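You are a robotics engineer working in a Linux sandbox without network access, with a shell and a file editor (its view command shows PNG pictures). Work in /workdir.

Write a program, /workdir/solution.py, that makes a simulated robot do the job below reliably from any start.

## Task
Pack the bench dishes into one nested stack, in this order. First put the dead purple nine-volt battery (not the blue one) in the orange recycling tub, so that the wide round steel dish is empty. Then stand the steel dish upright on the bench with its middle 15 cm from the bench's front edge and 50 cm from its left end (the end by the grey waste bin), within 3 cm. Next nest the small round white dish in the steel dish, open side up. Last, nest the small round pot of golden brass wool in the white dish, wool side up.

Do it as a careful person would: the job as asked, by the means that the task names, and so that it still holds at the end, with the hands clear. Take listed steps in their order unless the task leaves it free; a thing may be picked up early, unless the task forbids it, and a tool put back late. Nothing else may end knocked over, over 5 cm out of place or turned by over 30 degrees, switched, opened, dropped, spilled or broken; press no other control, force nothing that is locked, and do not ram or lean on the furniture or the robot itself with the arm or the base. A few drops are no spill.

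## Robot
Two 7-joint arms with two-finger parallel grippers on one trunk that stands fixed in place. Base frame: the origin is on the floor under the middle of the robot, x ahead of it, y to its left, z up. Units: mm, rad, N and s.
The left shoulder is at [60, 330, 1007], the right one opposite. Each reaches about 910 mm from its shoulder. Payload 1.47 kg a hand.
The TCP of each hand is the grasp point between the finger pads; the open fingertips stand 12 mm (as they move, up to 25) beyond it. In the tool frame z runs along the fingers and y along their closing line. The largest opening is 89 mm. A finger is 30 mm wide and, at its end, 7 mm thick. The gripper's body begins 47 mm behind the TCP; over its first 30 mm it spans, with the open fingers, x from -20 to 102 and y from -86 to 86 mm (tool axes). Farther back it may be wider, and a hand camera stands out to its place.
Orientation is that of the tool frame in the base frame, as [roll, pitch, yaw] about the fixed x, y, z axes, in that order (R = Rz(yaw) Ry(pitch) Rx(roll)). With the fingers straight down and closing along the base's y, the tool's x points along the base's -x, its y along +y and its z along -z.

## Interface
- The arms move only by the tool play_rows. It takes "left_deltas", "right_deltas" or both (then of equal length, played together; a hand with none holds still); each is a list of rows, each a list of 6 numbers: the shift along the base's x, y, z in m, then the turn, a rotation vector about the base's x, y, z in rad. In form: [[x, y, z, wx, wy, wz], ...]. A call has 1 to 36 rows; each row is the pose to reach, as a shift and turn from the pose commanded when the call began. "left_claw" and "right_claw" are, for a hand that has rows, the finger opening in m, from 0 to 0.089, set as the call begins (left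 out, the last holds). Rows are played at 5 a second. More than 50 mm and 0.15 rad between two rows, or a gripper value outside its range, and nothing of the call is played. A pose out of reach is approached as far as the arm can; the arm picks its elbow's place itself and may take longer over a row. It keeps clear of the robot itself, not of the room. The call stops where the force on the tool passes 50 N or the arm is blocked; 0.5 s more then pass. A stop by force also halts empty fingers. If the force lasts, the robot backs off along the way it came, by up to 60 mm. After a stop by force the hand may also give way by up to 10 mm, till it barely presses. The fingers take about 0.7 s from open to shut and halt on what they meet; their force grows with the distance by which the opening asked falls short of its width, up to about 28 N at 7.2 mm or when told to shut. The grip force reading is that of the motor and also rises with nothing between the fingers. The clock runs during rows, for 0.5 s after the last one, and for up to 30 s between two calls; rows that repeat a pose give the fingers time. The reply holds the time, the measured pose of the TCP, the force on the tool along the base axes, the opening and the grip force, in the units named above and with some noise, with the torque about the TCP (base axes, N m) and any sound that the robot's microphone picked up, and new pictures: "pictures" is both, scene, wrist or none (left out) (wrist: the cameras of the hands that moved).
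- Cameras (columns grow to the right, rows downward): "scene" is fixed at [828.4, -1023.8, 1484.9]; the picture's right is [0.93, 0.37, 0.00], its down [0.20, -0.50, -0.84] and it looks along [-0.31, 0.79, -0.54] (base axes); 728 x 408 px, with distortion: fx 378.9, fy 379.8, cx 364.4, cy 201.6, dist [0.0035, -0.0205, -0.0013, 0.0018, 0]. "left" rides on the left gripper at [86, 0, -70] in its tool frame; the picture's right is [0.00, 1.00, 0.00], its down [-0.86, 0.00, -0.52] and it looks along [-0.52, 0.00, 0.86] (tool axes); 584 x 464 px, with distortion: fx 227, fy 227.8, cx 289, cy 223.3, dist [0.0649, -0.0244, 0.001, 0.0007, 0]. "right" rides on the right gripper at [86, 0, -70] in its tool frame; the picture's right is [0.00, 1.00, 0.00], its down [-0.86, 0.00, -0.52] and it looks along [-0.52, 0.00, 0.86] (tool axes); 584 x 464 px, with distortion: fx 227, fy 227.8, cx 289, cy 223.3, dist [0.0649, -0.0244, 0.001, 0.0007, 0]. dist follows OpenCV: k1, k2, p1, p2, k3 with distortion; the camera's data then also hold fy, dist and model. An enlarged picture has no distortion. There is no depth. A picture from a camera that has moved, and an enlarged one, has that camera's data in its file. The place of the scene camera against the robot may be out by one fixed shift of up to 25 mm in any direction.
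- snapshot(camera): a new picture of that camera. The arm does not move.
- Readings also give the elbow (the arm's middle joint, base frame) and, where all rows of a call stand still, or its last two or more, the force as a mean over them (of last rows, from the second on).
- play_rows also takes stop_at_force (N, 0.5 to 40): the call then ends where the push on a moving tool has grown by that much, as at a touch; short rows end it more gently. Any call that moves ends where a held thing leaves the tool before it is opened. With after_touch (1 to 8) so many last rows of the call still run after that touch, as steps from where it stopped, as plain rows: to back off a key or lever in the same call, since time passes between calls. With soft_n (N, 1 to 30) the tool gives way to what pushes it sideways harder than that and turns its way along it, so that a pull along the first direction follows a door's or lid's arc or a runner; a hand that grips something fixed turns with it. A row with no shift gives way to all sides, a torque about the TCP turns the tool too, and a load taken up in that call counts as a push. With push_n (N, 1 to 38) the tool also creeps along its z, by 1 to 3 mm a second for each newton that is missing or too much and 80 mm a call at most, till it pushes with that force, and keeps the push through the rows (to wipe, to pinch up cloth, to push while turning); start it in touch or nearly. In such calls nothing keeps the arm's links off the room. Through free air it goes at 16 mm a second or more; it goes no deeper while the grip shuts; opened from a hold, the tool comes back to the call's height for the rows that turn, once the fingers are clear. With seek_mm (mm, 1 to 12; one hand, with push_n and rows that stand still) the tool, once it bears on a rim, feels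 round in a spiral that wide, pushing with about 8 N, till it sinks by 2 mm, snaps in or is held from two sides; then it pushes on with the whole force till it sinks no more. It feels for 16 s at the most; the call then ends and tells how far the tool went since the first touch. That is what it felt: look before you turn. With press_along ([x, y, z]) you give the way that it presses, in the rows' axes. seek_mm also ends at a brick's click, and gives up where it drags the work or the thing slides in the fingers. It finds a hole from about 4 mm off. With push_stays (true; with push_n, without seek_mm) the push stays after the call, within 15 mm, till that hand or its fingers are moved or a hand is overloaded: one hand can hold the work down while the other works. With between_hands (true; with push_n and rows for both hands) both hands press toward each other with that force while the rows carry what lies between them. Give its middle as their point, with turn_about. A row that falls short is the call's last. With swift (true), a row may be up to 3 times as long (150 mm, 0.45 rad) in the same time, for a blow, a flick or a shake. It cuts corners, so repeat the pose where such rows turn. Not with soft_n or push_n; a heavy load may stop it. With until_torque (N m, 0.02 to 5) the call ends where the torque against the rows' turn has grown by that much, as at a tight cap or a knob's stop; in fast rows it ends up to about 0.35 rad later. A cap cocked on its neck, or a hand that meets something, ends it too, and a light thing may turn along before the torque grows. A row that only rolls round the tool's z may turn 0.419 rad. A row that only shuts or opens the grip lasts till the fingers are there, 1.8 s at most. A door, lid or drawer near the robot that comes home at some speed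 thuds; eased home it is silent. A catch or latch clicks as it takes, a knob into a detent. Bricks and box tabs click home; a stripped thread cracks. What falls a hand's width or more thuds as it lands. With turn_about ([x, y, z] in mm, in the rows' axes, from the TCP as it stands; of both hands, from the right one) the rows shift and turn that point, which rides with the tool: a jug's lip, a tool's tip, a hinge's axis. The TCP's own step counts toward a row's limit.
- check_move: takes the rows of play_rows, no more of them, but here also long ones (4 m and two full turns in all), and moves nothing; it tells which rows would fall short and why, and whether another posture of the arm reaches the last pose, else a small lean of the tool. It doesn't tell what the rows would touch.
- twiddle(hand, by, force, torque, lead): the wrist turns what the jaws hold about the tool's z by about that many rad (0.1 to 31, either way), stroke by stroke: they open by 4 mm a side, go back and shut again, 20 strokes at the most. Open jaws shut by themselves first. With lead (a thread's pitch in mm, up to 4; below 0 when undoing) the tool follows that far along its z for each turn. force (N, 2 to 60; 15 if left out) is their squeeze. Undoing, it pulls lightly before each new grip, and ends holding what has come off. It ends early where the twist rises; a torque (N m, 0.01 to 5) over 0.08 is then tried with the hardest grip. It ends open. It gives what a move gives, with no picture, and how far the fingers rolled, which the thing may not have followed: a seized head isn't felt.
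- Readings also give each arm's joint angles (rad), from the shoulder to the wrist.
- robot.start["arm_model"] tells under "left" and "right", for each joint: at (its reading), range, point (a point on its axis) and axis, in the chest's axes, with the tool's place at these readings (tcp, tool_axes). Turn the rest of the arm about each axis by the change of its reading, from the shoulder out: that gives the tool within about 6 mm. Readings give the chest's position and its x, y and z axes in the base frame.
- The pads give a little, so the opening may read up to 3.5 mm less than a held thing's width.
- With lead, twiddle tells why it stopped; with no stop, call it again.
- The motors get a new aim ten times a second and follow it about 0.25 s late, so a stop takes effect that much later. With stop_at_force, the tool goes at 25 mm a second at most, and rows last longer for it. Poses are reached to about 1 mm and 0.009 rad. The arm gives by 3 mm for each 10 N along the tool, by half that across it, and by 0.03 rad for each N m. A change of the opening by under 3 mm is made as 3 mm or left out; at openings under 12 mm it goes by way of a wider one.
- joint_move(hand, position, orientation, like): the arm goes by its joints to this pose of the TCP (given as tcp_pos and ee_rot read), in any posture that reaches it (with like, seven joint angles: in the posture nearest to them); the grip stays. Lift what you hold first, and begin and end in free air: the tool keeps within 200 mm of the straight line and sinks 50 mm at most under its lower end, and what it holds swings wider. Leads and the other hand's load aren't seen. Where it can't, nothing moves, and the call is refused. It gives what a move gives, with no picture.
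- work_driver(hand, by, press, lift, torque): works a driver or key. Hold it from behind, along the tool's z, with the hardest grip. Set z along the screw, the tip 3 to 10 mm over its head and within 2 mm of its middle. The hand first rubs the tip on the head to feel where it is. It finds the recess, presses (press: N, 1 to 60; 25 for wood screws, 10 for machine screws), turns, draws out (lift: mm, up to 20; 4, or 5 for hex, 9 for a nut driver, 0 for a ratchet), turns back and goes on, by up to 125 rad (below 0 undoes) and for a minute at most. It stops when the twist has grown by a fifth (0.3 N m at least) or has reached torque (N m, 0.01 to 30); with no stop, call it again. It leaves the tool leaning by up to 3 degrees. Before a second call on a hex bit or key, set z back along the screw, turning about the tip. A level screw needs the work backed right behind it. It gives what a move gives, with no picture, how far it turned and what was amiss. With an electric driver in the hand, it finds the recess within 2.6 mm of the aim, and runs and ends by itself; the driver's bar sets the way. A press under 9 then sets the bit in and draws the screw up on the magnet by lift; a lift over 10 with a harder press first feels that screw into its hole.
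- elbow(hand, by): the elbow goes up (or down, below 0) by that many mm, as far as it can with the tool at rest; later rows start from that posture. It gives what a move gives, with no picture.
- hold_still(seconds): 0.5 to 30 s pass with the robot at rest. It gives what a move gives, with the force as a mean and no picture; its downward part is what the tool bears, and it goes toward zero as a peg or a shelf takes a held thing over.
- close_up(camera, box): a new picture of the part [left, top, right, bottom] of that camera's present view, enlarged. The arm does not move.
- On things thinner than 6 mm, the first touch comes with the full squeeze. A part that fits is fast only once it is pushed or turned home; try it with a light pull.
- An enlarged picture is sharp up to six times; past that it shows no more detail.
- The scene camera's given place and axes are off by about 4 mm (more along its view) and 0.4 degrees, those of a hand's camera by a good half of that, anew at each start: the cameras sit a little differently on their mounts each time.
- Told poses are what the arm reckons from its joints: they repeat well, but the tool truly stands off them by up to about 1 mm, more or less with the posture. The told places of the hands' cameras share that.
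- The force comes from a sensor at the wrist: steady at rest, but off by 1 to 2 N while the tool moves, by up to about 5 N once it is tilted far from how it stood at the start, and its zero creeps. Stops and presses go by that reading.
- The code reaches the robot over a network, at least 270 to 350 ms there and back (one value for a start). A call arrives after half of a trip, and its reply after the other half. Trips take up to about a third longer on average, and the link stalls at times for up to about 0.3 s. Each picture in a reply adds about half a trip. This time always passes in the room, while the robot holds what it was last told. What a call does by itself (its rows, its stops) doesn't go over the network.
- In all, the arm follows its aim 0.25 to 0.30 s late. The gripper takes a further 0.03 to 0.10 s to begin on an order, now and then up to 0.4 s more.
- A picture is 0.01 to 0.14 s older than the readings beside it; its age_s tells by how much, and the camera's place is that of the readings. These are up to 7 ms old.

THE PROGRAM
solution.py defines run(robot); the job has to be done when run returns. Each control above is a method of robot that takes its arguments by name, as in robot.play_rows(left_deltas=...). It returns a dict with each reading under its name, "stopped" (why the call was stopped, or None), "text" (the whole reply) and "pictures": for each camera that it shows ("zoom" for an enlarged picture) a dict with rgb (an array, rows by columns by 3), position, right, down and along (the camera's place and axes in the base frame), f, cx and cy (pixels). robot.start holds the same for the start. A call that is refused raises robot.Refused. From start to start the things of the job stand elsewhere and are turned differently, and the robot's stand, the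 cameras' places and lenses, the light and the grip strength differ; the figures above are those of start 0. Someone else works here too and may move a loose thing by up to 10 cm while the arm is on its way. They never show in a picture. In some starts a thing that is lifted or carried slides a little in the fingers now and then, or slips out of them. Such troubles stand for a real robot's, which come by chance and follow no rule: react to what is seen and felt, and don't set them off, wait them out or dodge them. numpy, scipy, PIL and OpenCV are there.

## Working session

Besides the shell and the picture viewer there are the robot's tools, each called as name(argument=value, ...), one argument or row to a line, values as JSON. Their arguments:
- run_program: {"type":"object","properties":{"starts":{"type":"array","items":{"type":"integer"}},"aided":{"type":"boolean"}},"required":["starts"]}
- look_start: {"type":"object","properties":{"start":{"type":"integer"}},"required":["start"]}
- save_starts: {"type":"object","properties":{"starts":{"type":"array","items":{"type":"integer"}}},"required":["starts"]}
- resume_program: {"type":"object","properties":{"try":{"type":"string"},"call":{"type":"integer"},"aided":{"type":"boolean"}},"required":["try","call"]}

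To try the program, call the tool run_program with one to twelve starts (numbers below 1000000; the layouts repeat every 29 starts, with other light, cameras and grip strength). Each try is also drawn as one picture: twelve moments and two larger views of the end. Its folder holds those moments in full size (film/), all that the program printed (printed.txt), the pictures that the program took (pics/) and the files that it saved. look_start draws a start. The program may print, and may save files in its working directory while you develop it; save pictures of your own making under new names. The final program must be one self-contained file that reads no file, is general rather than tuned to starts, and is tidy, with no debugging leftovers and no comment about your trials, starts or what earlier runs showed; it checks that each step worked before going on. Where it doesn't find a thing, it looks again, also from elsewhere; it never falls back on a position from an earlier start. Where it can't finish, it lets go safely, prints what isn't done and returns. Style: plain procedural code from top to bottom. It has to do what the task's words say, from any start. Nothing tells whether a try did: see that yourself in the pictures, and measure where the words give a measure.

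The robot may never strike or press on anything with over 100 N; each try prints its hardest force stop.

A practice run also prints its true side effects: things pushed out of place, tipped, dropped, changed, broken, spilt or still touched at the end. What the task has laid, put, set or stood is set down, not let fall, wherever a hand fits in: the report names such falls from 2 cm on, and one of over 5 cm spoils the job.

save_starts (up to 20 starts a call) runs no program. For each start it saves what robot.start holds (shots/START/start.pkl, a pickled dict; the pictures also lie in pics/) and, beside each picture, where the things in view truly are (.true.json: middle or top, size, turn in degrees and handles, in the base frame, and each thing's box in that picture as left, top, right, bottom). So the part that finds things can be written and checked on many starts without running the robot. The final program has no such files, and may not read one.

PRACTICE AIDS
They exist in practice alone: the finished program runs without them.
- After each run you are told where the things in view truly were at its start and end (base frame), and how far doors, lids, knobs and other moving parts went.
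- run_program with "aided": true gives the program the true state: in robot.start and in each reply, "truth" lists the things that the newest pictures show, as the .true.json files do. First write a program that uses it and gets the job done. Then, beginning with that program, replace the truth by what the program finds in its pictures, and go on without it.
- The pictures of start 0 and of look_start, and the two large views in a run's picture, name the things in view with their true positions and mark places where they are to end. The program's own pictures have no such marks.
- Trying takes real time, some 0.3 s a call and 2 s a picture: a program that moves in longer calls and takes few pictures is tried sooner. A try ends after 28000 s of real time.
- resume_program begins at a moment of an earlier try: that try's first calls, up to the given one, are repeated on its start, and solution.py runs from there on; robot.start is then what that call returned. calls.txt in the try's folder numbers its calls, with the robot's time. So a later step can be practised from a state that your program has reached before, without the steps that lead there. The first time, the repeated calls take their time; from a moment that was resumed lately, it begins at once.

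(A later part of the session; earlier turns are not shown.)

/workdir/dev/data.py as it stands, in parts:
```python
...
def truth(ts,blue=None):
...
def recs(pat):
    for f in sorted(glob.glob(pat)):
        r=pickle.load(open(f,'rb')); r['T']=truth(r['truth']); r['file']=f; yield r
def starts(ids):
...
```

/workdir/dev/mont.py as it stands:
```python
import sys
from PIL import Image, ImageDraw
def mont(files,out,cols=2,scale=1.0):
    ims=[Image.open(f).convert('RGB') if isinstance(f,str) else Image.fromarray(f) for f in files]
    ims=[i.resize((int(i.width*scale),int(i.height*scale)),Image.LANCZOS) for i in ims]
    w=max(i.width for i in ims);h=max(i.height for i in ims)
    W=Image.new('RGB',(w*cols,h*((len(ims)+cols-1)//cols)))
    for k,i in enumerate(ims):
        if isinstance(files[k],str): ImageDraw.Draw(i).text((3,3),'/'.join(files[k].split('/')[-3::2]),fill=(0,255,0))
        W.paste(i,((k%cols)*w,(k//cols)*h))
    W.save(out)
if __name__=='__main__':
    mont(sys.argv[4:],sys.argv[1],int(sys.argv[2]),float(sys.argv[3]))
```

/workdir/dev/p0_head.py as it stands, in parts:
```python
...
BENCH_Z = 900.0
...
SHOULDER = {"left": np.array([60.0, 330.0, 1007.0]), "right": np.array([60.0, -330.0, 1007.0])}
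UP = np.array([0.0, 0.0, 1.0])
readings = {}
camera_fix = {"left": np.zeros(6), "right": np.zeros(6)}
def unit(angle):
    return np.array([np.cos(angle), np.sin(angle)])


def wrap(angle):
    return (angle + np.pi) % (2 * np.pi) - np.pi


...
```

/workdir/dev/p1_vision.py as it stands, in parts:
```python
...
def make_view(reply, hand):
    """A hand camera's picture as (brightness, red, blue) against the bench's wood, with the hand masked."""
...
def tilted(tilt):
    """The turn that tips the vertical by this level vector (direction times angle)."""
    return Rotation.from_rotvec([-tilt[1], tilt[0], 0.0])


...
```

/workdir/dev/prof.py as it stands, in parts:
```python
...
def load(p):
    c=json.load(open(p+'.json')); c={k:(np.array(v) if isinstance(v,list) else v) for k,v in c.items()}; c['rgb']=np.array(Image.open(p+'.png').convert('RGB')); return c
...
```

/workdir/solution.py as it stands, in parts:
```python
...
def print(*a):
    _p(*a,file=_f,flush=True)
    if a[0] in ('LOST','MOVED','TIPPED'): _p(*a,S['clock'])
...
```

View /tmp/a.png

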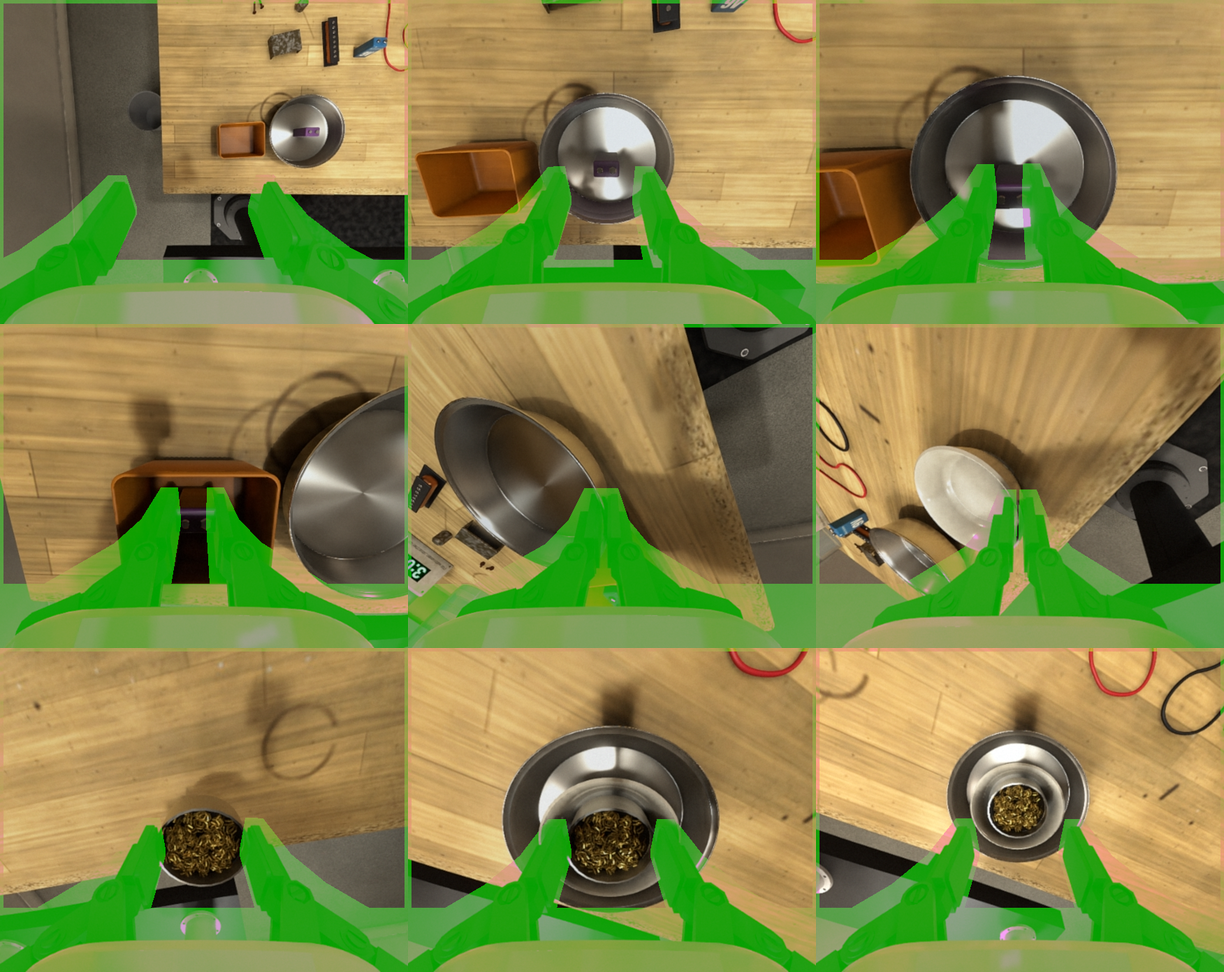

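```bash
cd /workdir/dev; cat > p3_motion.py <<'E'
# ---------------------------------------------------------------- moving

def orient(heading, lean=(0.0, 0.0)):
    """Fingers down, the camera's side toward the heading, the fingers pointing out by the lean vector."""
    return tilted(-np.asarray(lean)) * Rotation.from_euler("xz", [np.pi, heading])


def heading_and_lean(turn):
    fingers = turn.apply(UP)
    level = np.hypot(fingers[0], fingers[1])
    lean = fingers[:2] / max(level, 1e-9) * np.arctan2(level, -fingers[2])
    camera_side = (tilted(lean) * turn).apply([1.0, 0.0, 0.0])
    return np.arctan2(camera_side[1], camera_side[0]), lean


def bearing(hand, point):
    return np.arctan2(point[1] - SHOULDER[hand][1], point[0] - SHOULDER[hand][0])


def in_reach(hand, tcp, turn, spare=10.0):
    """Whether the wrist stays within the arm's length and the last joint within its range."""
    fingers = turn.apply(UP)
    wrist = tcp - 247.0 * fingers - SHOULDER[hand]
    along = wrist @ fingers
    stretch = np.hypot(along, np.linalg.norm(wrist - along * fingers) - 76.0)
    return 230.0 < stretch < 648.0 - spare and abs(wrap(heading_and_lean(turn)[0] - bearing(hand, tcp))) < 2.4


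def hand_pose(hand):
    return np.array(readings[hand + "_tcp_pos"], float), Rotation.from_euler("xyz", readings[hand + "_ee_rot"])


def play(robot, hand, rows, opening=None, look=False, **options):
    if opening is not None:
        options[hand + "_claw"] = float(opening) / 1000
    if look:
        options["pictures"] = "wrist"
    readings.clear()
    readings.update(robot.play_rows(**{hand + "_deltas": [[float(v) for v in row] for row in rows]}, **options))


def move(robot, hand, tcp, turn=None, speed=160.0, opening=None, look=False, touch=None):
    """Move in a straight line; with touch (N) stop at a contact. Tells whether the hand arrived."""
    turn = hand_pose(hand)[1] if turn is None else turn
    while True:
        start, start_turn = hand_pose(hand)
        (heading, lean), (end_heading, end_lean) = heading_and_lean(start_turn), heading_and_lean(turn)
        # The heading goes the way round that keeps the last joint off its limits.
        wound = bearing(hand, start) + readings[hand + "_joint angles"][6] * (1 if hand == "left" else -1)
        heading = wound + wrap(heading - wound)
        end_heading = bearing(hand, tcp) + wrap(end_heading - bearing(hand, tcp))
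        swing = abs(end_heading - heading) + np.linalg.norm(end_lean - lean)
        count = max(1, int(np.ceil(max(5 * np.linalg.norm(tcp - start) / speed, swing / 0.135))))
        steps = np.ones(count) if touch else np.r_[0.5, np.ones(count - 1), 0.5]
        shares = (np.cumsum(steps) / steps.sum())[:34]
        last = len(steps) <= 34
        rows = [np.r_[(tcp - start) * share / 1000,
                      (orient(heading + (end_heading - heading) * share, lean + (end_lean - lean) * share)
                       * start_turn.inv()).as_rotvec()] for share in shares]
        play(robot, hand, rows + rows[-1:], opening, look and last, **({"stop_at_force": touch} if touch else {}))
        now, now_turn = hand_pose(hand)
        if readings["stopped"] or np.linalg.norm(now - start - 1000 * rows[-1][:3]) > 8:
            return False
        if last:
            return (now_turn * turn.inv()).magnitude() < 0.08


def set_grip(robot, hand, opening):
    play(robot, hand, [np.zeros(6)] * 4, opening)


def view_now(robot, hand):
    """The picture that came with the last move, or else a new one."""
    if hand not in (readings.get("pictures") or {}):
        readings.update(robot.snapshot(camera=hand))
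    return make_view(readings, hand)


def viewpoint(hand, target, height, side=0.0, swing=0.0):
    """A reachable pose that has the camera over the target, or nearer to the shoulder and looking out at it."""
    outward = bearing(hand, target)
    for back in np.arange(0.0, 400.0, 10.0):
        turn = orient(outward + swing, 0.3 * unit(outward + swing) + np.arctan2(back, height) * unit(outward))
        camera = np.r_[target[:2] - back * unit(outward) + side * unit(outward + np.pi / 2), BENCH_Z + height]
        tcp = camera - turn.apply([86.0, 0.0, -70.0])
        if in_reach(hand, tcp, turn, spare=25.0):
            break
    return tcp, turn


E
cat > dbg.py <<'E'
import pickle as _pk
_LOG=open('log.txt','w'); _N=[0]
def log(*a): print(*a,file=_LOG,flush=True)
class Spy:
    def __init__(s,r): s._r=r; s.start=r.start; s.Refused=r.Refused; s.last={}; s._rec(r.start)
    def _rec(s,r):
        if r.get('pictures'):
            _N[0]+=1
            d={k:v for k,v in r.items() if k not in('arm_model','text')}
            d['pictures']={c:dict(p,rgb=cv2.imencode('.png',np.asarray(p['rgb']))[1]) for c,p in r['pictures'].items()}
            d['fix']={h:v.copy() for h,v in camera_fix.items()}
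            _pk.dump(d,open('rec_%03d.pkl'%_N[0],'wb'))
        for t in r.get('truth') or []:
            n=t['name']
            if n in ('parts dish','oil dish','brass wool pot','battery recycling tub','nine volt battery'):
                c=t['centre']
                if n=='nine volt battery' and c[2]==924 and c[0] in (710,760,810) and c[1] in (-15,35,85): continue
                if s.last.get(n)!=t: log('        true',n,c,t['yaw'],t['tilt'])
                s.last[n]=t
    def __getattr__(s,n):
        f=getattr(s._r,n)
        def g(**k):
            r=f(**k)
            if n=='play_rows':
                h='left' if 'left_deltas' in k else 'right'
                log(f"t{r['clock']} {h} n{len(k[h+'_deltas'])} at",r[h+'_tcp_pos'],'F',r[h+'_force'],'w',r[h+'_width'],'g',r[h+'_grasp_force'],'j7',r[h+'_joint angles'][6],(r['stopped'] or '')[:70],('pic %d'%(_N[0]+1)) if r.get('pictures') else '')
            s._rec(r); return r
        return g
E
cat > collect.py <<'E'
def run(robot):
    robot=Spy(robot); readings.update(robot.start)
    for h,y in (('left',300.),('right',-330.)):
        move(robot,h,np.array([480,y,1180.]),orient(0,(.45,0)),speed=200,look=True)
    C=lambda n: np.array(robot.last[n]['centre'])
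    for h,y,names in (('left',250.,('battery recycling tub','parts dish')),('right',-330.,('oil dish','brass wool pot'))):
        for sw in (-1.5,0,1.5):
            move(robot,h,*viewpoint(h,np.array([590,y]),260,swing=sw),look=True)
        for n in names:
            for side in (50,-50):
                move(robot,h,*viewpoint(h,C(n),240,side=side),look=True)
        move(robot,h,np.array([480,np.sign(y)*330,1180.]),orient(0,(.45,0)),speed=200)
E
cat p0_head.py p1_vision.py p3_motion.py dbg.py collect.py > ../solution.py
python3 - <<'E'
s=open('data.py').read()
s=s.replace("""r=pickle.load(open(f,'rb')); r['T']=truth(r['truth']); r['file']=f; yield r""","""r=pickle.load(open(f,'rb')); r['T']=truth(r.get('truth') or []); r['file']=f
        for p in r['pictures'].values():
            if p['rgb'].ndim<3: p['rgb']=cv2.imdecode(p['rgb'],cv2.IMREAD_COLOR)
        yield r""")
open('data.py','w').write(s)
E
df -h /workdir | tail -1
```

```text
/dev/vda        252G  2.2G   79G   3% /
```

run_program(
  starts=[1,4,7,9,14,16,20,24],
  aided=true,
)

```text
start 1: the program ran to its end; ended at 67 s after 18 calls; force stops 0; side effects: none; picture: runs/007_start1/film.png
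truly, at the start (base frame, mm): nine volt battery middle [640.0, 160.0, 938.0], turned -90.0 degrees; battery recycling tub middle [732.0, 337.0, 930.0], turned 176.0 degrees; parts dish middle [640.0, 160.0, 921.0], turned -90.0 degrees; bare bench front top [640.0, -120.0, 900.0], turned -90.0 degrees; oil dish middle [582.0, -186.0, 916.0], turned -169.0 degrees; brass wool pot middle [654.0, -314.0, 913.0], turned 31.0 degrees
truly, at the end (base frame, mm): nine volt battery middle [640.0, 160.0, 938.0], turned -90.0 degrees; battery recycling tub middle [732.0, 337.0, 930.0], turned 176.0 degrees; parts dish middle [640.0, 160.0, 921.0], turned -90.0 degrees; bare bench front top [640.0, -120.0, 900.0], turned -90.0 degrees; oil dish middle [582.0, -186.0, 916.0], turned -169.0 degrees; brass wool pot middle [654.0, -314.0, 913.0], turned 31.0 degrees; solder spool middle [820.0, -330.0, 917.0], turned -150.0 degrees
truly, parts that move: cleaner start button slides from 0 (shut) to 3 (open) mm: -0 at the start, -0 to -0 on the way, -0 at the end; ultrasonic cleaner lid turns from 0 (shut) to 98 (open) degrees: -0 at the start, -0 to -0 on the way, -0 at the end

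start 4: the program ran to its end; ended at 68 s after 18 calls; force stops 0; side effects: none; picture: runs/007_start4/film.png
truly, at the start (base frame, mm): nine volt battery middle [590.0, 160.0, 938.0], turned -90.0 degrees; battery recycling tub middle [639.0, 325.0, 930.0], turned 112.0 degrees; parts dish middle [590.0, 160.0, 921.0], turned -90.0 degrees; bare bench front top [590.0, -120.0, 900.0], turned -90.0 degrees; oil dish middle [528.0, -181.0, 916.0], turned -84.0 degrees; brass wool pot middle [536.0, -483.0, 913.0], turned 113.0 degrees
truly, at the end (base frame, mm): nine volt battery middle [590.0, 160.0, 938.0], turned -90.0 degrees; battery recycling tub middle [639.0, 325.0, 930.0], turned 112.0 degrees; parts dish middle [590.0, 160.0, 921.0], turned -90.0 degrees; bare bench front top [590.0, -120.0, 900.0], turned -90.0 degrees; oil dish middle [528.0, -181.0, 916.0], turned -84.0 degrees; brass wool pot middle [536.0, -483.0, 913.0], turned 113.0 degrees; solder spool middle [770.0, -330.0, 917.0], turned -150.0 degrees; wiring block middle [780.0, -235.0, 916.0], turned -90.0 degrees; grimy bridge cover middle [775.0, 200.0, 908.0], turned -78.0 degrees
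truly, parts that move: meter dial turns from 0 (shut) to 100 (open) degrees: 0 at the start, 0 to 0 on the way, 0 at the end

start 7: the program ran to its end; ended at 67 s after 18 calls; force stops 0; side effects: none; picture: runs/007_start7/film.png
truly, at the start (base frame, mm): nine volt battery middle [640.0, 210.0, 938.0], turned -90.0 degrees; battery recycling tub middle [765.0, 425.0, 930.0], turned 120.0 degrees; parts dish middle [640.0, 210.0, 921.0], turned -90.0 degrees; bare bench front top [640.0, -70.0, 900.0], turned -90.0 degrees; oil dish middle [613.0, -173.0, 916.0], turned -95.0 degrees; brass wool pot middle [656.0, -378.0, 913.0], turned 125.0 degrees
truly, at the end (base frame, mm): nine volt battery middle [640.0, 210.0, 938.0], turned -90.0 degrees; battery recycling tub middle [765.0, 425.0, 930.0], turned 120.0 degrees; parts dish middle [640.0, 210.0, 921.0], turned -90.0 degrees; bare bench front top [640.0, -70.0, 900.0], turned -90.0 degrees; oil dish middle [613.0, -173.0, 916.0], turned -95.0 degrees; brass wool pot middle [656.0, -378.0, 913.0], turned 125.0 degrees; solder spool middle [820.0, -280.0, 917.0], turned -150.0 degrees; grimy bridge cover middle [825.0, 250.0, 908.0], turned -78.0 degrees
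truly, parts that move: ultrasonic cleaner lid turns from 0 (shut) to 98 (open) degrees: -0 at the start, -0 to -0 on the way, -0 at the end

start 9: the program ran to its end; ended at 67 s after 18 calls; force stops 0; side effects: none; picture: runs/007_start9/film.png
truly, at the start (base frame, mm): nine volt battery middle [640.0, 210.0, 938.0], turned -90.0 degrees; battery recycling tub middle [686.0, 432.0, 930.0], turned -82.0 degrees; parts dish middle [640.0, 210.0, 921.0], turned -90.0 degrees; bare bench front top [640.0, -70.0, 900.0], turned -90.0 degrees; oil dish middle [573.0, -164.0, 916.0], turned -134.0 degrees; brass wool pot middle [572.0, -290.0, 913.0], turned -154.0 degrees
truly, at the end (base frame, mm): nine volt battery middle [640.0, 210.0, 938.0], turned -90.0 degrees; battery recycling tub middle [686.0, 432.0, 930.0], turned -82.0 degrees; parts dish middle [640.0, 210.0, 921.0], turned -90.0 degrees; bare bench front top [640.0, -70.0, 900.0], turned -90.0 degrees; oil dish middle [573.0, -164.0, 916.0], turned -134.0 degrees; brass wool pot middle [572.0, -290.0, 913.0], turned -154.0 degrees; solder spool middle [820.0, -280.0, 917.0], turned -150.0 degrees; grimy bridge cover middle [825.0, 250.0, 908.0], turned -78.0 degrees
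truly, parts that move: cleaner start button slides from 0 (shut) to 3 (open) mm: -0 at the start, -0 to -0 on the way, -0 at the end

start 14: the program ran to its end; ended at 67 s after 18 calls; force stops 0; side effects: none; picture: runs/007_start14/film.png
truly, at the start (base frame, mm): nine volt battery middle [640.0, 210.0, 938.0], turned -90.0 degrees; battery recycling tub middle [604.0, 470.0, 930.0], turned 175.0 degrees; parts dish middle [640.0, 210.0, 921.0], turned -90.0 degrees; bare bench front top [640.0, -70.0, 900.0], turned -90.0 degrees; oil dish middle [618.0, -134.0, 916.0], turned 171.0 degrees; brass wool pot middle [717.0, -463.0, 913.0], turned 157.0 degrees
truly, at the end (base frame, mm): nine volt battery middle [640.0, 210.0, 938.0], turned -90.0 degrees; battery recycling tub middle [604.0, 470.0, 930.0], turned 175.0 degrees; parts dish middle [640.0, 210.0, 921.0], turned -90.0 degrees; bare bench front top [640.0, -70.0, 900.0], turned -90.0 degrees; oil dish middle [618.0, -134.0, 916.0], turned 171.0 degrees; brass wool pot middle [717.0, -463.0, 913.0], turned 157.0 degrees; solder spool middle [820.0, -280.0, 917.0], turned -150.0 degrees; grimy bridge cover middle [825.0, 250.0, 908.0], turned -78.0 degrees
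truly, parts that move: cleaner start button slides from 0 (shut) to 3 (open) mm: -0 at the start, -0 to -0 on the way, -0 at the end; heat dial turns from 0 (shut) to 240 (open) degrees: 0 at the start, 0 to 0 on the way, 0 at the end; soldering station switch turns from -22 (shut) to 22 (open) degrees: -22 at the start, -22 to -22 on the way, -22 at the end

start 16: the program ran to its end; ended at 67 s after 18 calls; force stops 0; side effects: none; picture: runs/007_start16/film.png
truly, at the start (base frame, mm): nine volt battery middle [590.0, 160.0, 938.0], turned -90.0 degrees; battery recycling tub middle [671.0, 336.0, 930.0], turned 67.0 degrees; parts dish middle [590.0, 160.0, 921.0], turned -90.0 degrees; bare bench front top [590.0, -120.0, 900.0], turned -90.0 degrees; oil dish middle [544.0, -316.0, 916.0], turned 74.0 degrees; brass wool pot middle [587.0, -536.0, 913.0], turned 153.0 degrees
truly, at the end (base frame, mm): nine volt battery middle [590.0, 160.0, 938.0], turned -90.0 degrees; battery recycling tub middle [671.0, 336.0, 930.0], turned 67.0 degrees; parts dish middle [590.0, 160.0, 921.0], turned -90.0 degrees; bare bench front top [590.0, -120.0, 900.0], turned -90.0 degrees; oil dish middle [544.0, -316.0, 916.0], turned 74.0 degrees; brass wool pot middle [587.0, -536.0, 913.0], turned 153.0 degrees; solder spool middle [770.0, -330.0, 917.0], turned -150.0 degrees; wiring block middle [780.0, -235.0, 916.0], turned -90.0 degrees; grimy bridge cover middle [775.0, 200.0, 908.0], turned -78.0 degrees
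truly, parts that move: cleaner start button slides from 0 (shut) to 3 (open) mm: -0 at the start, -0 to -0 on the way, -0 at the end; heat dial turns from 0 (shut) to 240 (open) degrees: 0 at the start, 0 to 0 on the way, 0 at the end; soldering station switch turns from -22 (shut) to 22 (open) degrees: -22 at the start, -22 to -22 on the way, -22 at the end

start 20: the program ran to its end; ended at 67 s after 18 calls; force stops 0; side effects: none; picture: runs/007_start20/film.png
truly, at the start (base frame, mm): nine volt battery middle [540.0, 160.0, 938.0], turned -90.0 degrees; battery recycling tub middle [450.0, 326.0, 930.0], turned -126.0 degrees; parts dish middle [540.0, 160.0, 921.0], turned -90.0 degrees; bare bench front top [540.0, -120.0, 900.0], turned -90.0 degrees; oil dish middle [512.0, -202.0, 916.0], turned -141.0 degrees; brass wool pot middle [456.0, -422.0, 913.0], turned -52.0 degrees; nine volt battery middle [710.0, 35.0, 924.0], turned -90.0 degrees
truly, at the end (base frame, mm): nine volt battery middle [540.0, 160.0, 938.0], turned -90.0 degrees; battery recycling tub middle [450.0, 326.0, 930.0], turned -126.0 degrees; parts dish middle [540.0, 160.0, 921.0], turned -90.0 degrees; bare bench front top [540.0, -120.0, 900.0], turned -90.0 degrees; oil dish middle [512.0, -202.0, 916.0], turned -141.0 degrees; brass wool pot middle [456.0, -422.0, 913.0], turned -52.0 degrees; solder spool middle [720.0, -330.0, 917.0], turned -150.0 degrees; wiring block middle [730.0, -235.0, 916.0], turned -90.0 degrees; grimy bridge cover middle [725.0, 200.0, 908.0], turned -78.0 degrees; black probe lead middle [755.0, -152.0, 903.0]; spare pickup middle [730.0, 100.0, 908.0], turned -82.0 degrees; iron cord middle [755.0, -529.0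, 906.0]; grimy knob middle [800.0, 170.0, 910.0], turned -90.0 degrees
truly, parts that move: cleaner start button slides from 0 (shut) to 3 (open) mm: -0 at the start, -0 to -0 on the way, -0 at the end; heat dial turns from 0 (shut) to 240 (open) degrees: 0 at the start, 0 to 0 on the way, 0 at the end; soldering station switch turns from -22 (shut) to 22 (open) degrees: -22 at the start, -22 to -22 on the way, -22 at the end

start 24: the program ran to its end; ended at 68 s after 18 calls; force stops 0; side effects: none; picture: runs/007_start24/film.png
truly, at the start (base frame, mm): nine volt battery middle [590.0, 110.0, 938.0], turned -90.0 degrees; battery recycling tub middle [713.0, 258.0, 930.0], turned 68.0 degrees; parts dish middle [590.0, 110.0, 921.0], turned -90.0 degrees; bare bench front top [590.0, -170.0, 900.0], turned -90.0 degrees; oil dish middle [563.0, -364.0, 916.0], turned -122.0 degrees; brass wool pot middle [598.0, -506.0, 913.0], turned 131.0 degrees
truly, at the end (base frame, mm): nine volt battery middle [590.0, 110.0, 938.0], turned -90.0 degrees; battery recycling tub middle [713.0, 258.0, 930.0], turned 68.0 degrees; parts dish middle [590.0, 110.0, 921.0], turned -90.0 degrees; bare bench front top [590.0, -170.0, 900.0], turned -90.0 degrees; oil dish middle [563.0, -364.0, 916.0], turned -122.0 degrees; brass wool pot middle [598.0, -506.0, 913.0], turned 131.0 degrees; solder spool middle [770.0, -380.0, 917.0], turned -150.0 degrees; wiring block middle [780.0, -285.0, 916.0], turned -90.0 degrees; grimy bridge cover middle [775.0, 150.0, 908.0], turned -78.0 degrees; black probe lead middle [805.0, -202.0, 903.0]
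truly, parts that move: ultrasonic cleaner lid turns from 0 (shut) to 98 (open) degrees: -0 at the start, -0 to -0 on the way, -0 at the end; meter dial turns from 0 (shut) to 100 (open) degrees: 0 at the start, 0 to 0 on the way, 0 at the end; heat dial turns from 0 (shut) to 240 (open) degrees: 0 at the start, 0 to 0 on the way, 0 at the end
```

```bash
cd /workdir; ls; ls dev; cat dev/p0_head.py; cat dev/p1_vision.py
```

```text
dev
pics
runs
shots
show_truth.py
solution.py
start0
base.py
col.py
collect.py
data.py
dbg.py
feat.py
mont.py
motion0.py
p0_head.py
p1_vision.py
p3_motion.py
prof.py
t_cal.py
vis.py
"""Pack the bench dishes into one nested stack.

The left hand puts the purple battery in the orange tub and stands the steel dish on its
measured spot; the right hand nests the white dish in it and the brass-wool pot in that.
Everything is found with the hand cameras. Lengths are in mm and angles in rad, in the base frame.
"""
import cv2
import numpy as np
from scipy.ndimage import map_coordinates
from scipy.optimize import least_squares, minimize
from scipy.spatial.transform import Rotation

BENCH_Z = 900.0
FROM_FRONT, FROM_LEFT = 150.0, 500.0
WORK_AREA = (330.0, 900.0, -800.0, 620.0)

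BATTERY, TUB, STEEL, WHITE, POT = "purple battery", "orange tub", "steel dish", "white dish", "brass wool pot"
BATTERY_SIZE = (26.0, 17.5, 45.0)
TUB_SIZE, TUB_FLOOR = (90.0, 70.0, 60.0), 4.0
# Round things: the rim's radius and height, the height of the floor inside, the heights at which
# the thing can stand, and the mix of (brightness, red, blue) that falls off outward at the rim.
ROUND = {
    STEEL: dict(radius=74.5, height=41.0, floor=14.0, stands=(0.0,), edge=(0.0, 0.0, 1.0)),
    WHITE: dict(radius=50.0, height=32.0, floor=7.0, stands=(0.0, 14.0, 30.0), edge=(0.3, 0.0, 1.0)),
    POT: dict(radius=31.0, height=26.0, floor=0.0, stands=(0.0, 21.0, 42.0), edge=(-0.4, 0.0, 0.0)),
}

SHOULDER = {"left": np.array([60.0, 330.0, 1007.0]), "right": np.array([60.0, -330.0, 1007.0])}
UP = np.array([0.0, 0.0, 1.0])

readings = {}
camera_fix = {"left": np.zeros(6), "right": np.zeros(6)}


def unit(angle):
    return np.array([np.cos(angle), np.sin(angle)])


def wrap(angle):
    return (angle + np.pi) % (2 * np.pi) - np.pi


def apart(a, b):
    """Distance between two points as seen from above."""
    return float(np.hypot(a[0] - b[0], a[1] - b[1]))


def tip_length(opening):
    """How far the fingertips stand beyond the TCP at this opening."""
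    return 55.0 * np.sqrt(1 - ((opening / 2 - 9.0) / 55.0) ** 2) - 30.0


def finger_blocks(opening):
    """Corners of the blocks that make up both fingers and their links, in the tool frame."""
    half, tip = opening / 2, tip_length(opening)
    outlines = [
        [(half, tip), (half + 7, tip), (half + 12, tip - 30), (half, tip - 30)],
        [(half, tip - 30), (half + 12, tip - 30), (half + 20, tip - 45), (half, tip - 45)],
        [(half, tip - 45), (half + 20, tip - 45), (60 + 0.6 * half, -52), (half, -52)],
    ]
    return [np.array([(x, side * y, z) for y, z in outline for x in (-15.0, 15.0)])
            for side in (-1, 1) for outline in outlines]


# ---------------------------------------------------------------- pictures

def make_view(reply, hand):
    """A hand camera's picture as (brightness, red, blue) against the bench's wood, with the hand masked."""
    picture = reply["pictures"][hand]
    rgb = cv2.GaussianBlur(np.asarray(picture["rgb"], np.float32), (0, 0), 0.8)
    log = np.log(rgb + 10)
    colour = np.dstack([log.mean(axis=2), log[..., 0] - log[..., 1], log[..., 2] - log[..., 1]])
    view = dict(hand=hand, position=np.array(picture["position"], float),
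                axes=np.array([picture["right"], picture["down"], picture["along"]], float),
                matrix=np.array([[picture["f"], 0, picture["cx"]], [0, picture.get("fy", picture["f"]), picture["cy"]],
                                 [0, 0, 1.0]]),
                dist=np.array(picture.get("dist", np.zeros(5)), float))
    tcp, turn = np.array(reply[hand + "_tcp_pos"]), Rotation.from_euler("xyz", reply[hand + "_ee_rot"])
    free = np.ones(rgb.shape[:2], np.uint8)
    for block in finger_blocks(reply[hand + "_width"]):
        cv2.fillConvexPoly(free, cv2.convexHull(project(view, tcp + turn.apply(block))[0].astype(np.int32)), 0)
    free[int(picture["cy"] + 0.68 * picture["f"]):] = 0
    view["free"] = cv2.erode(free, np.ones((11, 11), np.uint8), borderValue=0).astype(np.float32)
    wood = ((view["free"] > 0) & (np.abs(colour[..., 1] - 0.19) < 0.22) & (np.abs(colour[..., 2] + 0.48) < 0.22)
            & (rgb.max(axis=2) < 250) & (rgb[..., 1] > 70))
    view["colour"] = colour - (np.median(colour[wood], axis=0) if wood.sum() > 500 else np.float32([5.2, 0.21, -0.46]))
    return view


def camera_pose(view, fix=None):
    fix = camera_fix[view["hand"]] if fix is None else fix
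    return view["position"] + fix[:3] @ view["axes"], Rotation.from_rotvec(fix[3:]).as_matrix() @ view["axes"]


def project(view, points):
    """Pixels of points, and whether they lie within the lens's field."""
    position, axes = camera_pose(view)
    local = (points - position) @ axes.T
    depth = np.maximum(local[..., 2], 1e-3)
    x, y = local[..., 0] / depth, local[..., 1] / depth
    r2 = x * x + y * y
    in_field, r2 = r2 < 2.8, np.minimum(r2, 2.8)
    x, y = np.clip(x, -3, 3), np.clip(y, -3, 3)
    k1, k2, p1, p2, k3 = view["dist"]
    gain = 1 + r2 * (k1 + r2 * (k2 + r2 * k3))
    u = x * gain + 2 * p1 * x * y + p2 * (r2 + 2 * x * x)
    v = y * gain + 2 * p2 * x * y + p1 * (r2 + 2 * y * y)
    matrix = view["matrix"]
    return np.stack([u * matrix[0, 0] + matrix[0, 2], v * matrix[1, 1] + matrix[1, 2]], axis=-1), in_field


def on_plane(view, pixels, origin, normal=UP, fix=None):
    """Where the pixels' rays meet a plane."""
    position, axes = camera_pose(view, fix)
    flat = cv2.undistortPoints(np.asarray(pixels, float).reshape(-1, 1, 2), view["matrix"], view["dist"])[:, 0]
    rays = np.c_[flat, np.ones(len(flat))] @ axes
    return position + rays * (((origin - position) @ normal) / (rays @ normal))[:, None]


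def sample(view, points):
    """Colours at a 2-D array of points, and which of them the picture shows."""
    pixels, in_field = project(view, points)
    pixels = pixels.astype(np.float32)
    colour = cv2.remap(view["colour"], pixels, None, cv2.INTER_LINEAR, borderMode=cv2.BORDER_REPLICATE)
    return colour, in_field & (cv2.remap(view["free"], pixels, None, cv2.INTER_LINEAR) > 0.99)


def grid(area, z, step):
    """A level grid of points; x grows with the row and y with the column."""
    x, y = np.meshgrid(np.arange(area[0], area[1], step), np.arange(area[2], area[3], step), indexing="ij")
    return np.dstack([x, y, np.full(x.shape, z)])


def around(point, reach):
    return (point[0] - reach, point[0] + reach, point[1] - reach, point[1] + reach)


def is_wood(colour):
    return (colour[..., 0] > -0.9) & (colour[..., 1] < 0.15) & (np.abs(colour[..., 2]) < 0.17)


def shrink(mask, size):
    return cv2.erode(mask.astype(np.uint8), np.ones((size, size), np.uint8), borderValue=0) > 0


# ---------------------------------------------------------------- the camera's mount and the bench

def match_grain(first, second):
    """Pixels of the same marks on the bench's wood in two views."""
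    points = grid(around(first["position"], 260), BENCH_Z, 1.0)
    grain, usable = [], []
    for view in (first, second):
        colour, shown = sample(view, points)
        grain.append(cv2.GaussianBlur(colour[..., 0], (0, 0), 1.0) - cv2.GaussianBlur(colour[..., 0], (0, 0), 4.0))
        usable.append(shrink(shown, 45) & shrink(is_wood(cv2.blur(colour, (3, 3))), 25))
    marks = cv2.goodFeaturesToTrack(grain[0], 250, 0.002, 10, mask=(usable[0] & usable[1]).astype(np.uint8), blockSize=9)
    pairs = []
    for col, row in (np.zeros((0, 2), int) if marks is None else marks[:, 0].astype(int)):
        if min(row, col) < 30 or max(row, col) > len(points) - 31:
            continue
        score = cv2.matchTemplate(grain[1][row - 28:row + 29, col - 28:col + 29],
                                  grain[0][row - 12:row + 13, col - 12:col + 13], cv2.TM_CCOEFF_NORMED)
        i, j = np.unravel_index(score.argmax(), score.shape)
        if score[i, j] > 0.6 and 0 < min(i, j) and max(i, j) < 32:
            a, b = score[i - 1:i + 2, j], score[i, j - 1:j + 2]
            shift = [i - 16 + (a[0] - a[2]) / (2 * (a[0] - 2 * a[1] + a[2]) - 1e-9),
                     j - 16 + (b[0] - b[2]) / (2 * (b[0] - 2 * b[1] + b[2]) - 1e-9), 0]
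            pairs.append((points[row, col], points[row, col] + shift))
    pairs = np.array(pairs).reshape(-1, 2, 3)
    return project(first, pairs[:, 0])[0], project(second, pairs[:, 1])[0]


def calibrate(views):
    """Correct the camera's place on its hand so that the bench's grain agrees between the views."""
    matches = [(a, b, *match_grain(a, b)) for i, a in enumerate(views) for b in views[i + 1:]]
    matches = [match for match in matches if len(match[2]) >= 5]
    if len(matches) < 2:
        return False
    scale = np.array([2.5, 2.5, 2.5, 0.004, 0.004, 0.004])

    def gaps(guess):
        return np.concatenate([(on_plane(a, pa, BENCH_Z * UP, fix=guess * scale)
                                - on_plane(b, pb, BENCH_Z * UP, fix=guess * scale))[:, :2] for a, b, pa, pb in matches])

    guess = np.zeros(6)
    for loss, width in (("soft_l1", 1.0), ("cauchy", 0.7)):
        guess = least_squares(lambda g: np.r_[gaps(g).ravel(), 0.6 * g], guess, loss=loss, f_scale=width).x
    agree = np.linalg.norm(gaps(guess), axis=1) < 1.5
    if agree.sum() < 20 or agree.mean() < 0.4:
        return False
    camera_fix[views[0]["hand"]] = guess * scale
    return True


def find_stack_spot(views):
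    """The steel dish's spot, measured from the bench's front edge and left end, or None."""
    points = grid((250.0, 850.0, -300.0, 750.0), BENCH_Z, 1.5)
    front, end = [], []
    for view in views:
        colour, shown = sample(view, points)
        wood = (shown & is_wood(colour)).astype(np.uint8)
        _, labels, stats, _ = cv2.connectedComponentsWithStats(cv2.morphologyEx(wood, cv2.MORPH_OPEN, np.ones((3, 3))))
        if len(stats) < 2:
            continue
        top = labels == 1 + stats[1:, cv2.CC_STAT_AREA].argmax()
        beyond = shown & ~top & (colour[..., 1] < 0.15)
        for col in np.flatnonzero(top.any(axis=0)):
            row = top[:, col].argmax()
            if row >= 8 and beyond[row - 8:row, col].all():
                front.append(points[row, col, :2])
        for row in np.flatnonzero(top.any(axis=1)):
            col = top.shape[1] - 1 - top[row, ::-1].argmax()
            if col + 9 <= top.shape[1] and beyond[row, col + 1:col + 9].all():
                end.append(points[row, col, :2])
    if len(front) < 60 or len(end) < 40:
        return None

    def best_line(edge, normal):
        """The offset along the normal at which most edge points line up, and how many do."""
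        offsets = np.sort(np.array(edge) @ normal)
        counts = np.searchsorted(offsets, offsets + 4.0) - np.arange(len(offsets))
        first = counts.argmax()
        return offsets[first:first + counts[first]].mean(), counts[first]

    turns = np.radians(np.arange(-15, 15.01, 0.1))
    support = [best_line(front, unit(t))[1] + best_line(end, unit(t + np.pi / 2))[1] for t in turns]
    turn = turns[np.array(support) >= 0.98 * max(support)].mean()
    inward, leftward = unit(turn), unit(turn + np.pi / 2)
    (front_at, front_count), (end_at, end_count) = best_line(front, inward), best_line(end, leftward)
    if front_count < max(60, 0.4 * len(front)) or end_count < max(40, 0.4 * len(end)):
        return None
    return (front_at + FROM_FRONT) * inward + (end_at - FROM_LEFT) * leftward


# ---------------------------------------------------------------- round things

def tilted(tilt):
    """The turn that tips the vertical by this level vector (direction times angle)."""
    return Rotation.from_rotvec([-tilt[1], tilt[0], 0.0])


def rim_points(centre, tilt, radii, count=72):
    angles = np.arange(count) * 2 * np.pi / count
    spokes = tilted(tilt).apply(np.c_[np.cos(angles), np.sin(angles), np.zeros(count)])
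    return centre + spokes[:, None] * np.asarray(radii)[None, :, None]


def fit_rim(views, name, centre, tilt=(0.0, 0.0), z_slack=0.3, tilt_slack=0.003):
    """Fit a thing's rim to the edges near a guess; the slacks say how freely height and tilt may change."""
    radius = ROUND[name]["radius"]
    start = np.r_[centre, tilt]
    pose, weight = start.copy(), np.array([0.02, 0.02, 1 / z_slack, 1 / tilt_slack, 1 / tilt_slack])
    for window in (7.0, 4.0, 2.5):
        radii = radius + np.arange(-window - 1.5, window + 1.6, 0.5)
        edges, shown_count = [], 0
        for view in views:
            points = rim_points(pose[:3], pose[3:], radii)
            colour, shown = sample(view, points)
            level = colour @ np.float32(ROUND[name]["edge"])
            fall = level[:, :-6] - level[:, 6:]
            best = (fall * (1 - 0.3 * ((radii[3:-3] - radius) / window) ** 2)).argmax(axis=1)
            spokes = np.flatnonzero(shown.all(axis=1))
            shown_count += len(spokes)
            spokes = spokes[fall[spokes, best[spokes]] > 0.06]
            if len(spokes):
                edges.append((view, project(view, points[spokes, best[spokes] + 3])[0]))
        if sum(len(pixels) for _, pixels in edges) < 15:
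            return None

        def misses(p):
            normal = tilted(p[3:]).apply(UP)
            return np.concatenate([np.linalg.norm(on_plane(view, pixels, p[:3], normal) - p[:3], axis=1) - radius
                                   for view, pixels in edges])

        def residuals(p):
            miss = misses(p)
            return np.r_[miss / (1 + (miss / (0.3 * window)) ** 2) ** 0.35, (p - start) * weight]

        pose = least_squares(residuals, pose, x_scale=[1, 1, 1, 0.02, 0.02], max_nfev=20).x
    hits = np.sum(np.abs(misses(pose)) < 1.2)
    return dict(centre=pose[:3], tilt=pose[3:], score=hits / max(shown_count, 30 * len(views)))


def inside_stats(view, name, rim):
    radius = ROUND[name]["radius"]
    part = (0.15, 0.75) if name == POT else (0.72, 0.93)
    colour, shown = sample(view, rim_points(rim["centre"], rim["tilt"], radius * np.linspace(*part, 10)))
    if shown.sum() < 100:
        return None
    rough = np.abs(np.diff(colour[..., 0], axis=1))[shown[:, 1:] & shown[:, :-1]].mean()
    return np.percentile(colour[shown][:, 0], [20, 50, 80]), np.median(colour[shown][:, 1]), np.median(colour[shown][:, 2]), rough


def rim_candidates(view, name, z, area, count=2):
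    """Where circles of the thing's size stand out in a view from above at this height."""
    step, radius = 2.0, ROUND[name]["radius"]
    points = grid(area, z, step)
    colour, shown = sample(view, points)
    level = cv2.GaussianBlur(colour @ np.float32(ROUND[name]["edge"]), (0, 0), 1.0)
    shown = shrink(shown, 5).astype(np.float32)
    along_x, along_y = np.gradient(level)
    size = np.maximum(np.hypot(along_x, along_y), 0.04)
    half = int(radius / step) + 4
    x, y = np.mgrid[-half:half + 1, -half:half + 1] * step
    distance = np.maximum(np.hypot(x, y), 1.0)
    ring = np.exp(-0.5 * ((distance - radius) / 1.5) ** 2)
    ring /= ring.sum()

    def ring_sum(image, kernel):
        return cv2.filter2D(image.astype(np.float32), -1, kernel.astype(np.float32), borderType=cv2.BORDER_CONSTANT)

    score = -(ring_sum(shown * along_x / size, ring * x / distance) + ring_sum(shown * along_y / size, ring * y / distance))
    score /= np.maximum(ring_sum(shown, ring), 0.6)
    found = []
    while len(found) < count and score.max() > 0.25:
        row, col = np.unravel_index(score.argmax(), score.shape)
        found.append((float(score[row, col]), points[row, col]))
        cv2.circle(score, (int(col), int(row)), int(0.5 * radius / step), 0, -1)
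    return found
```

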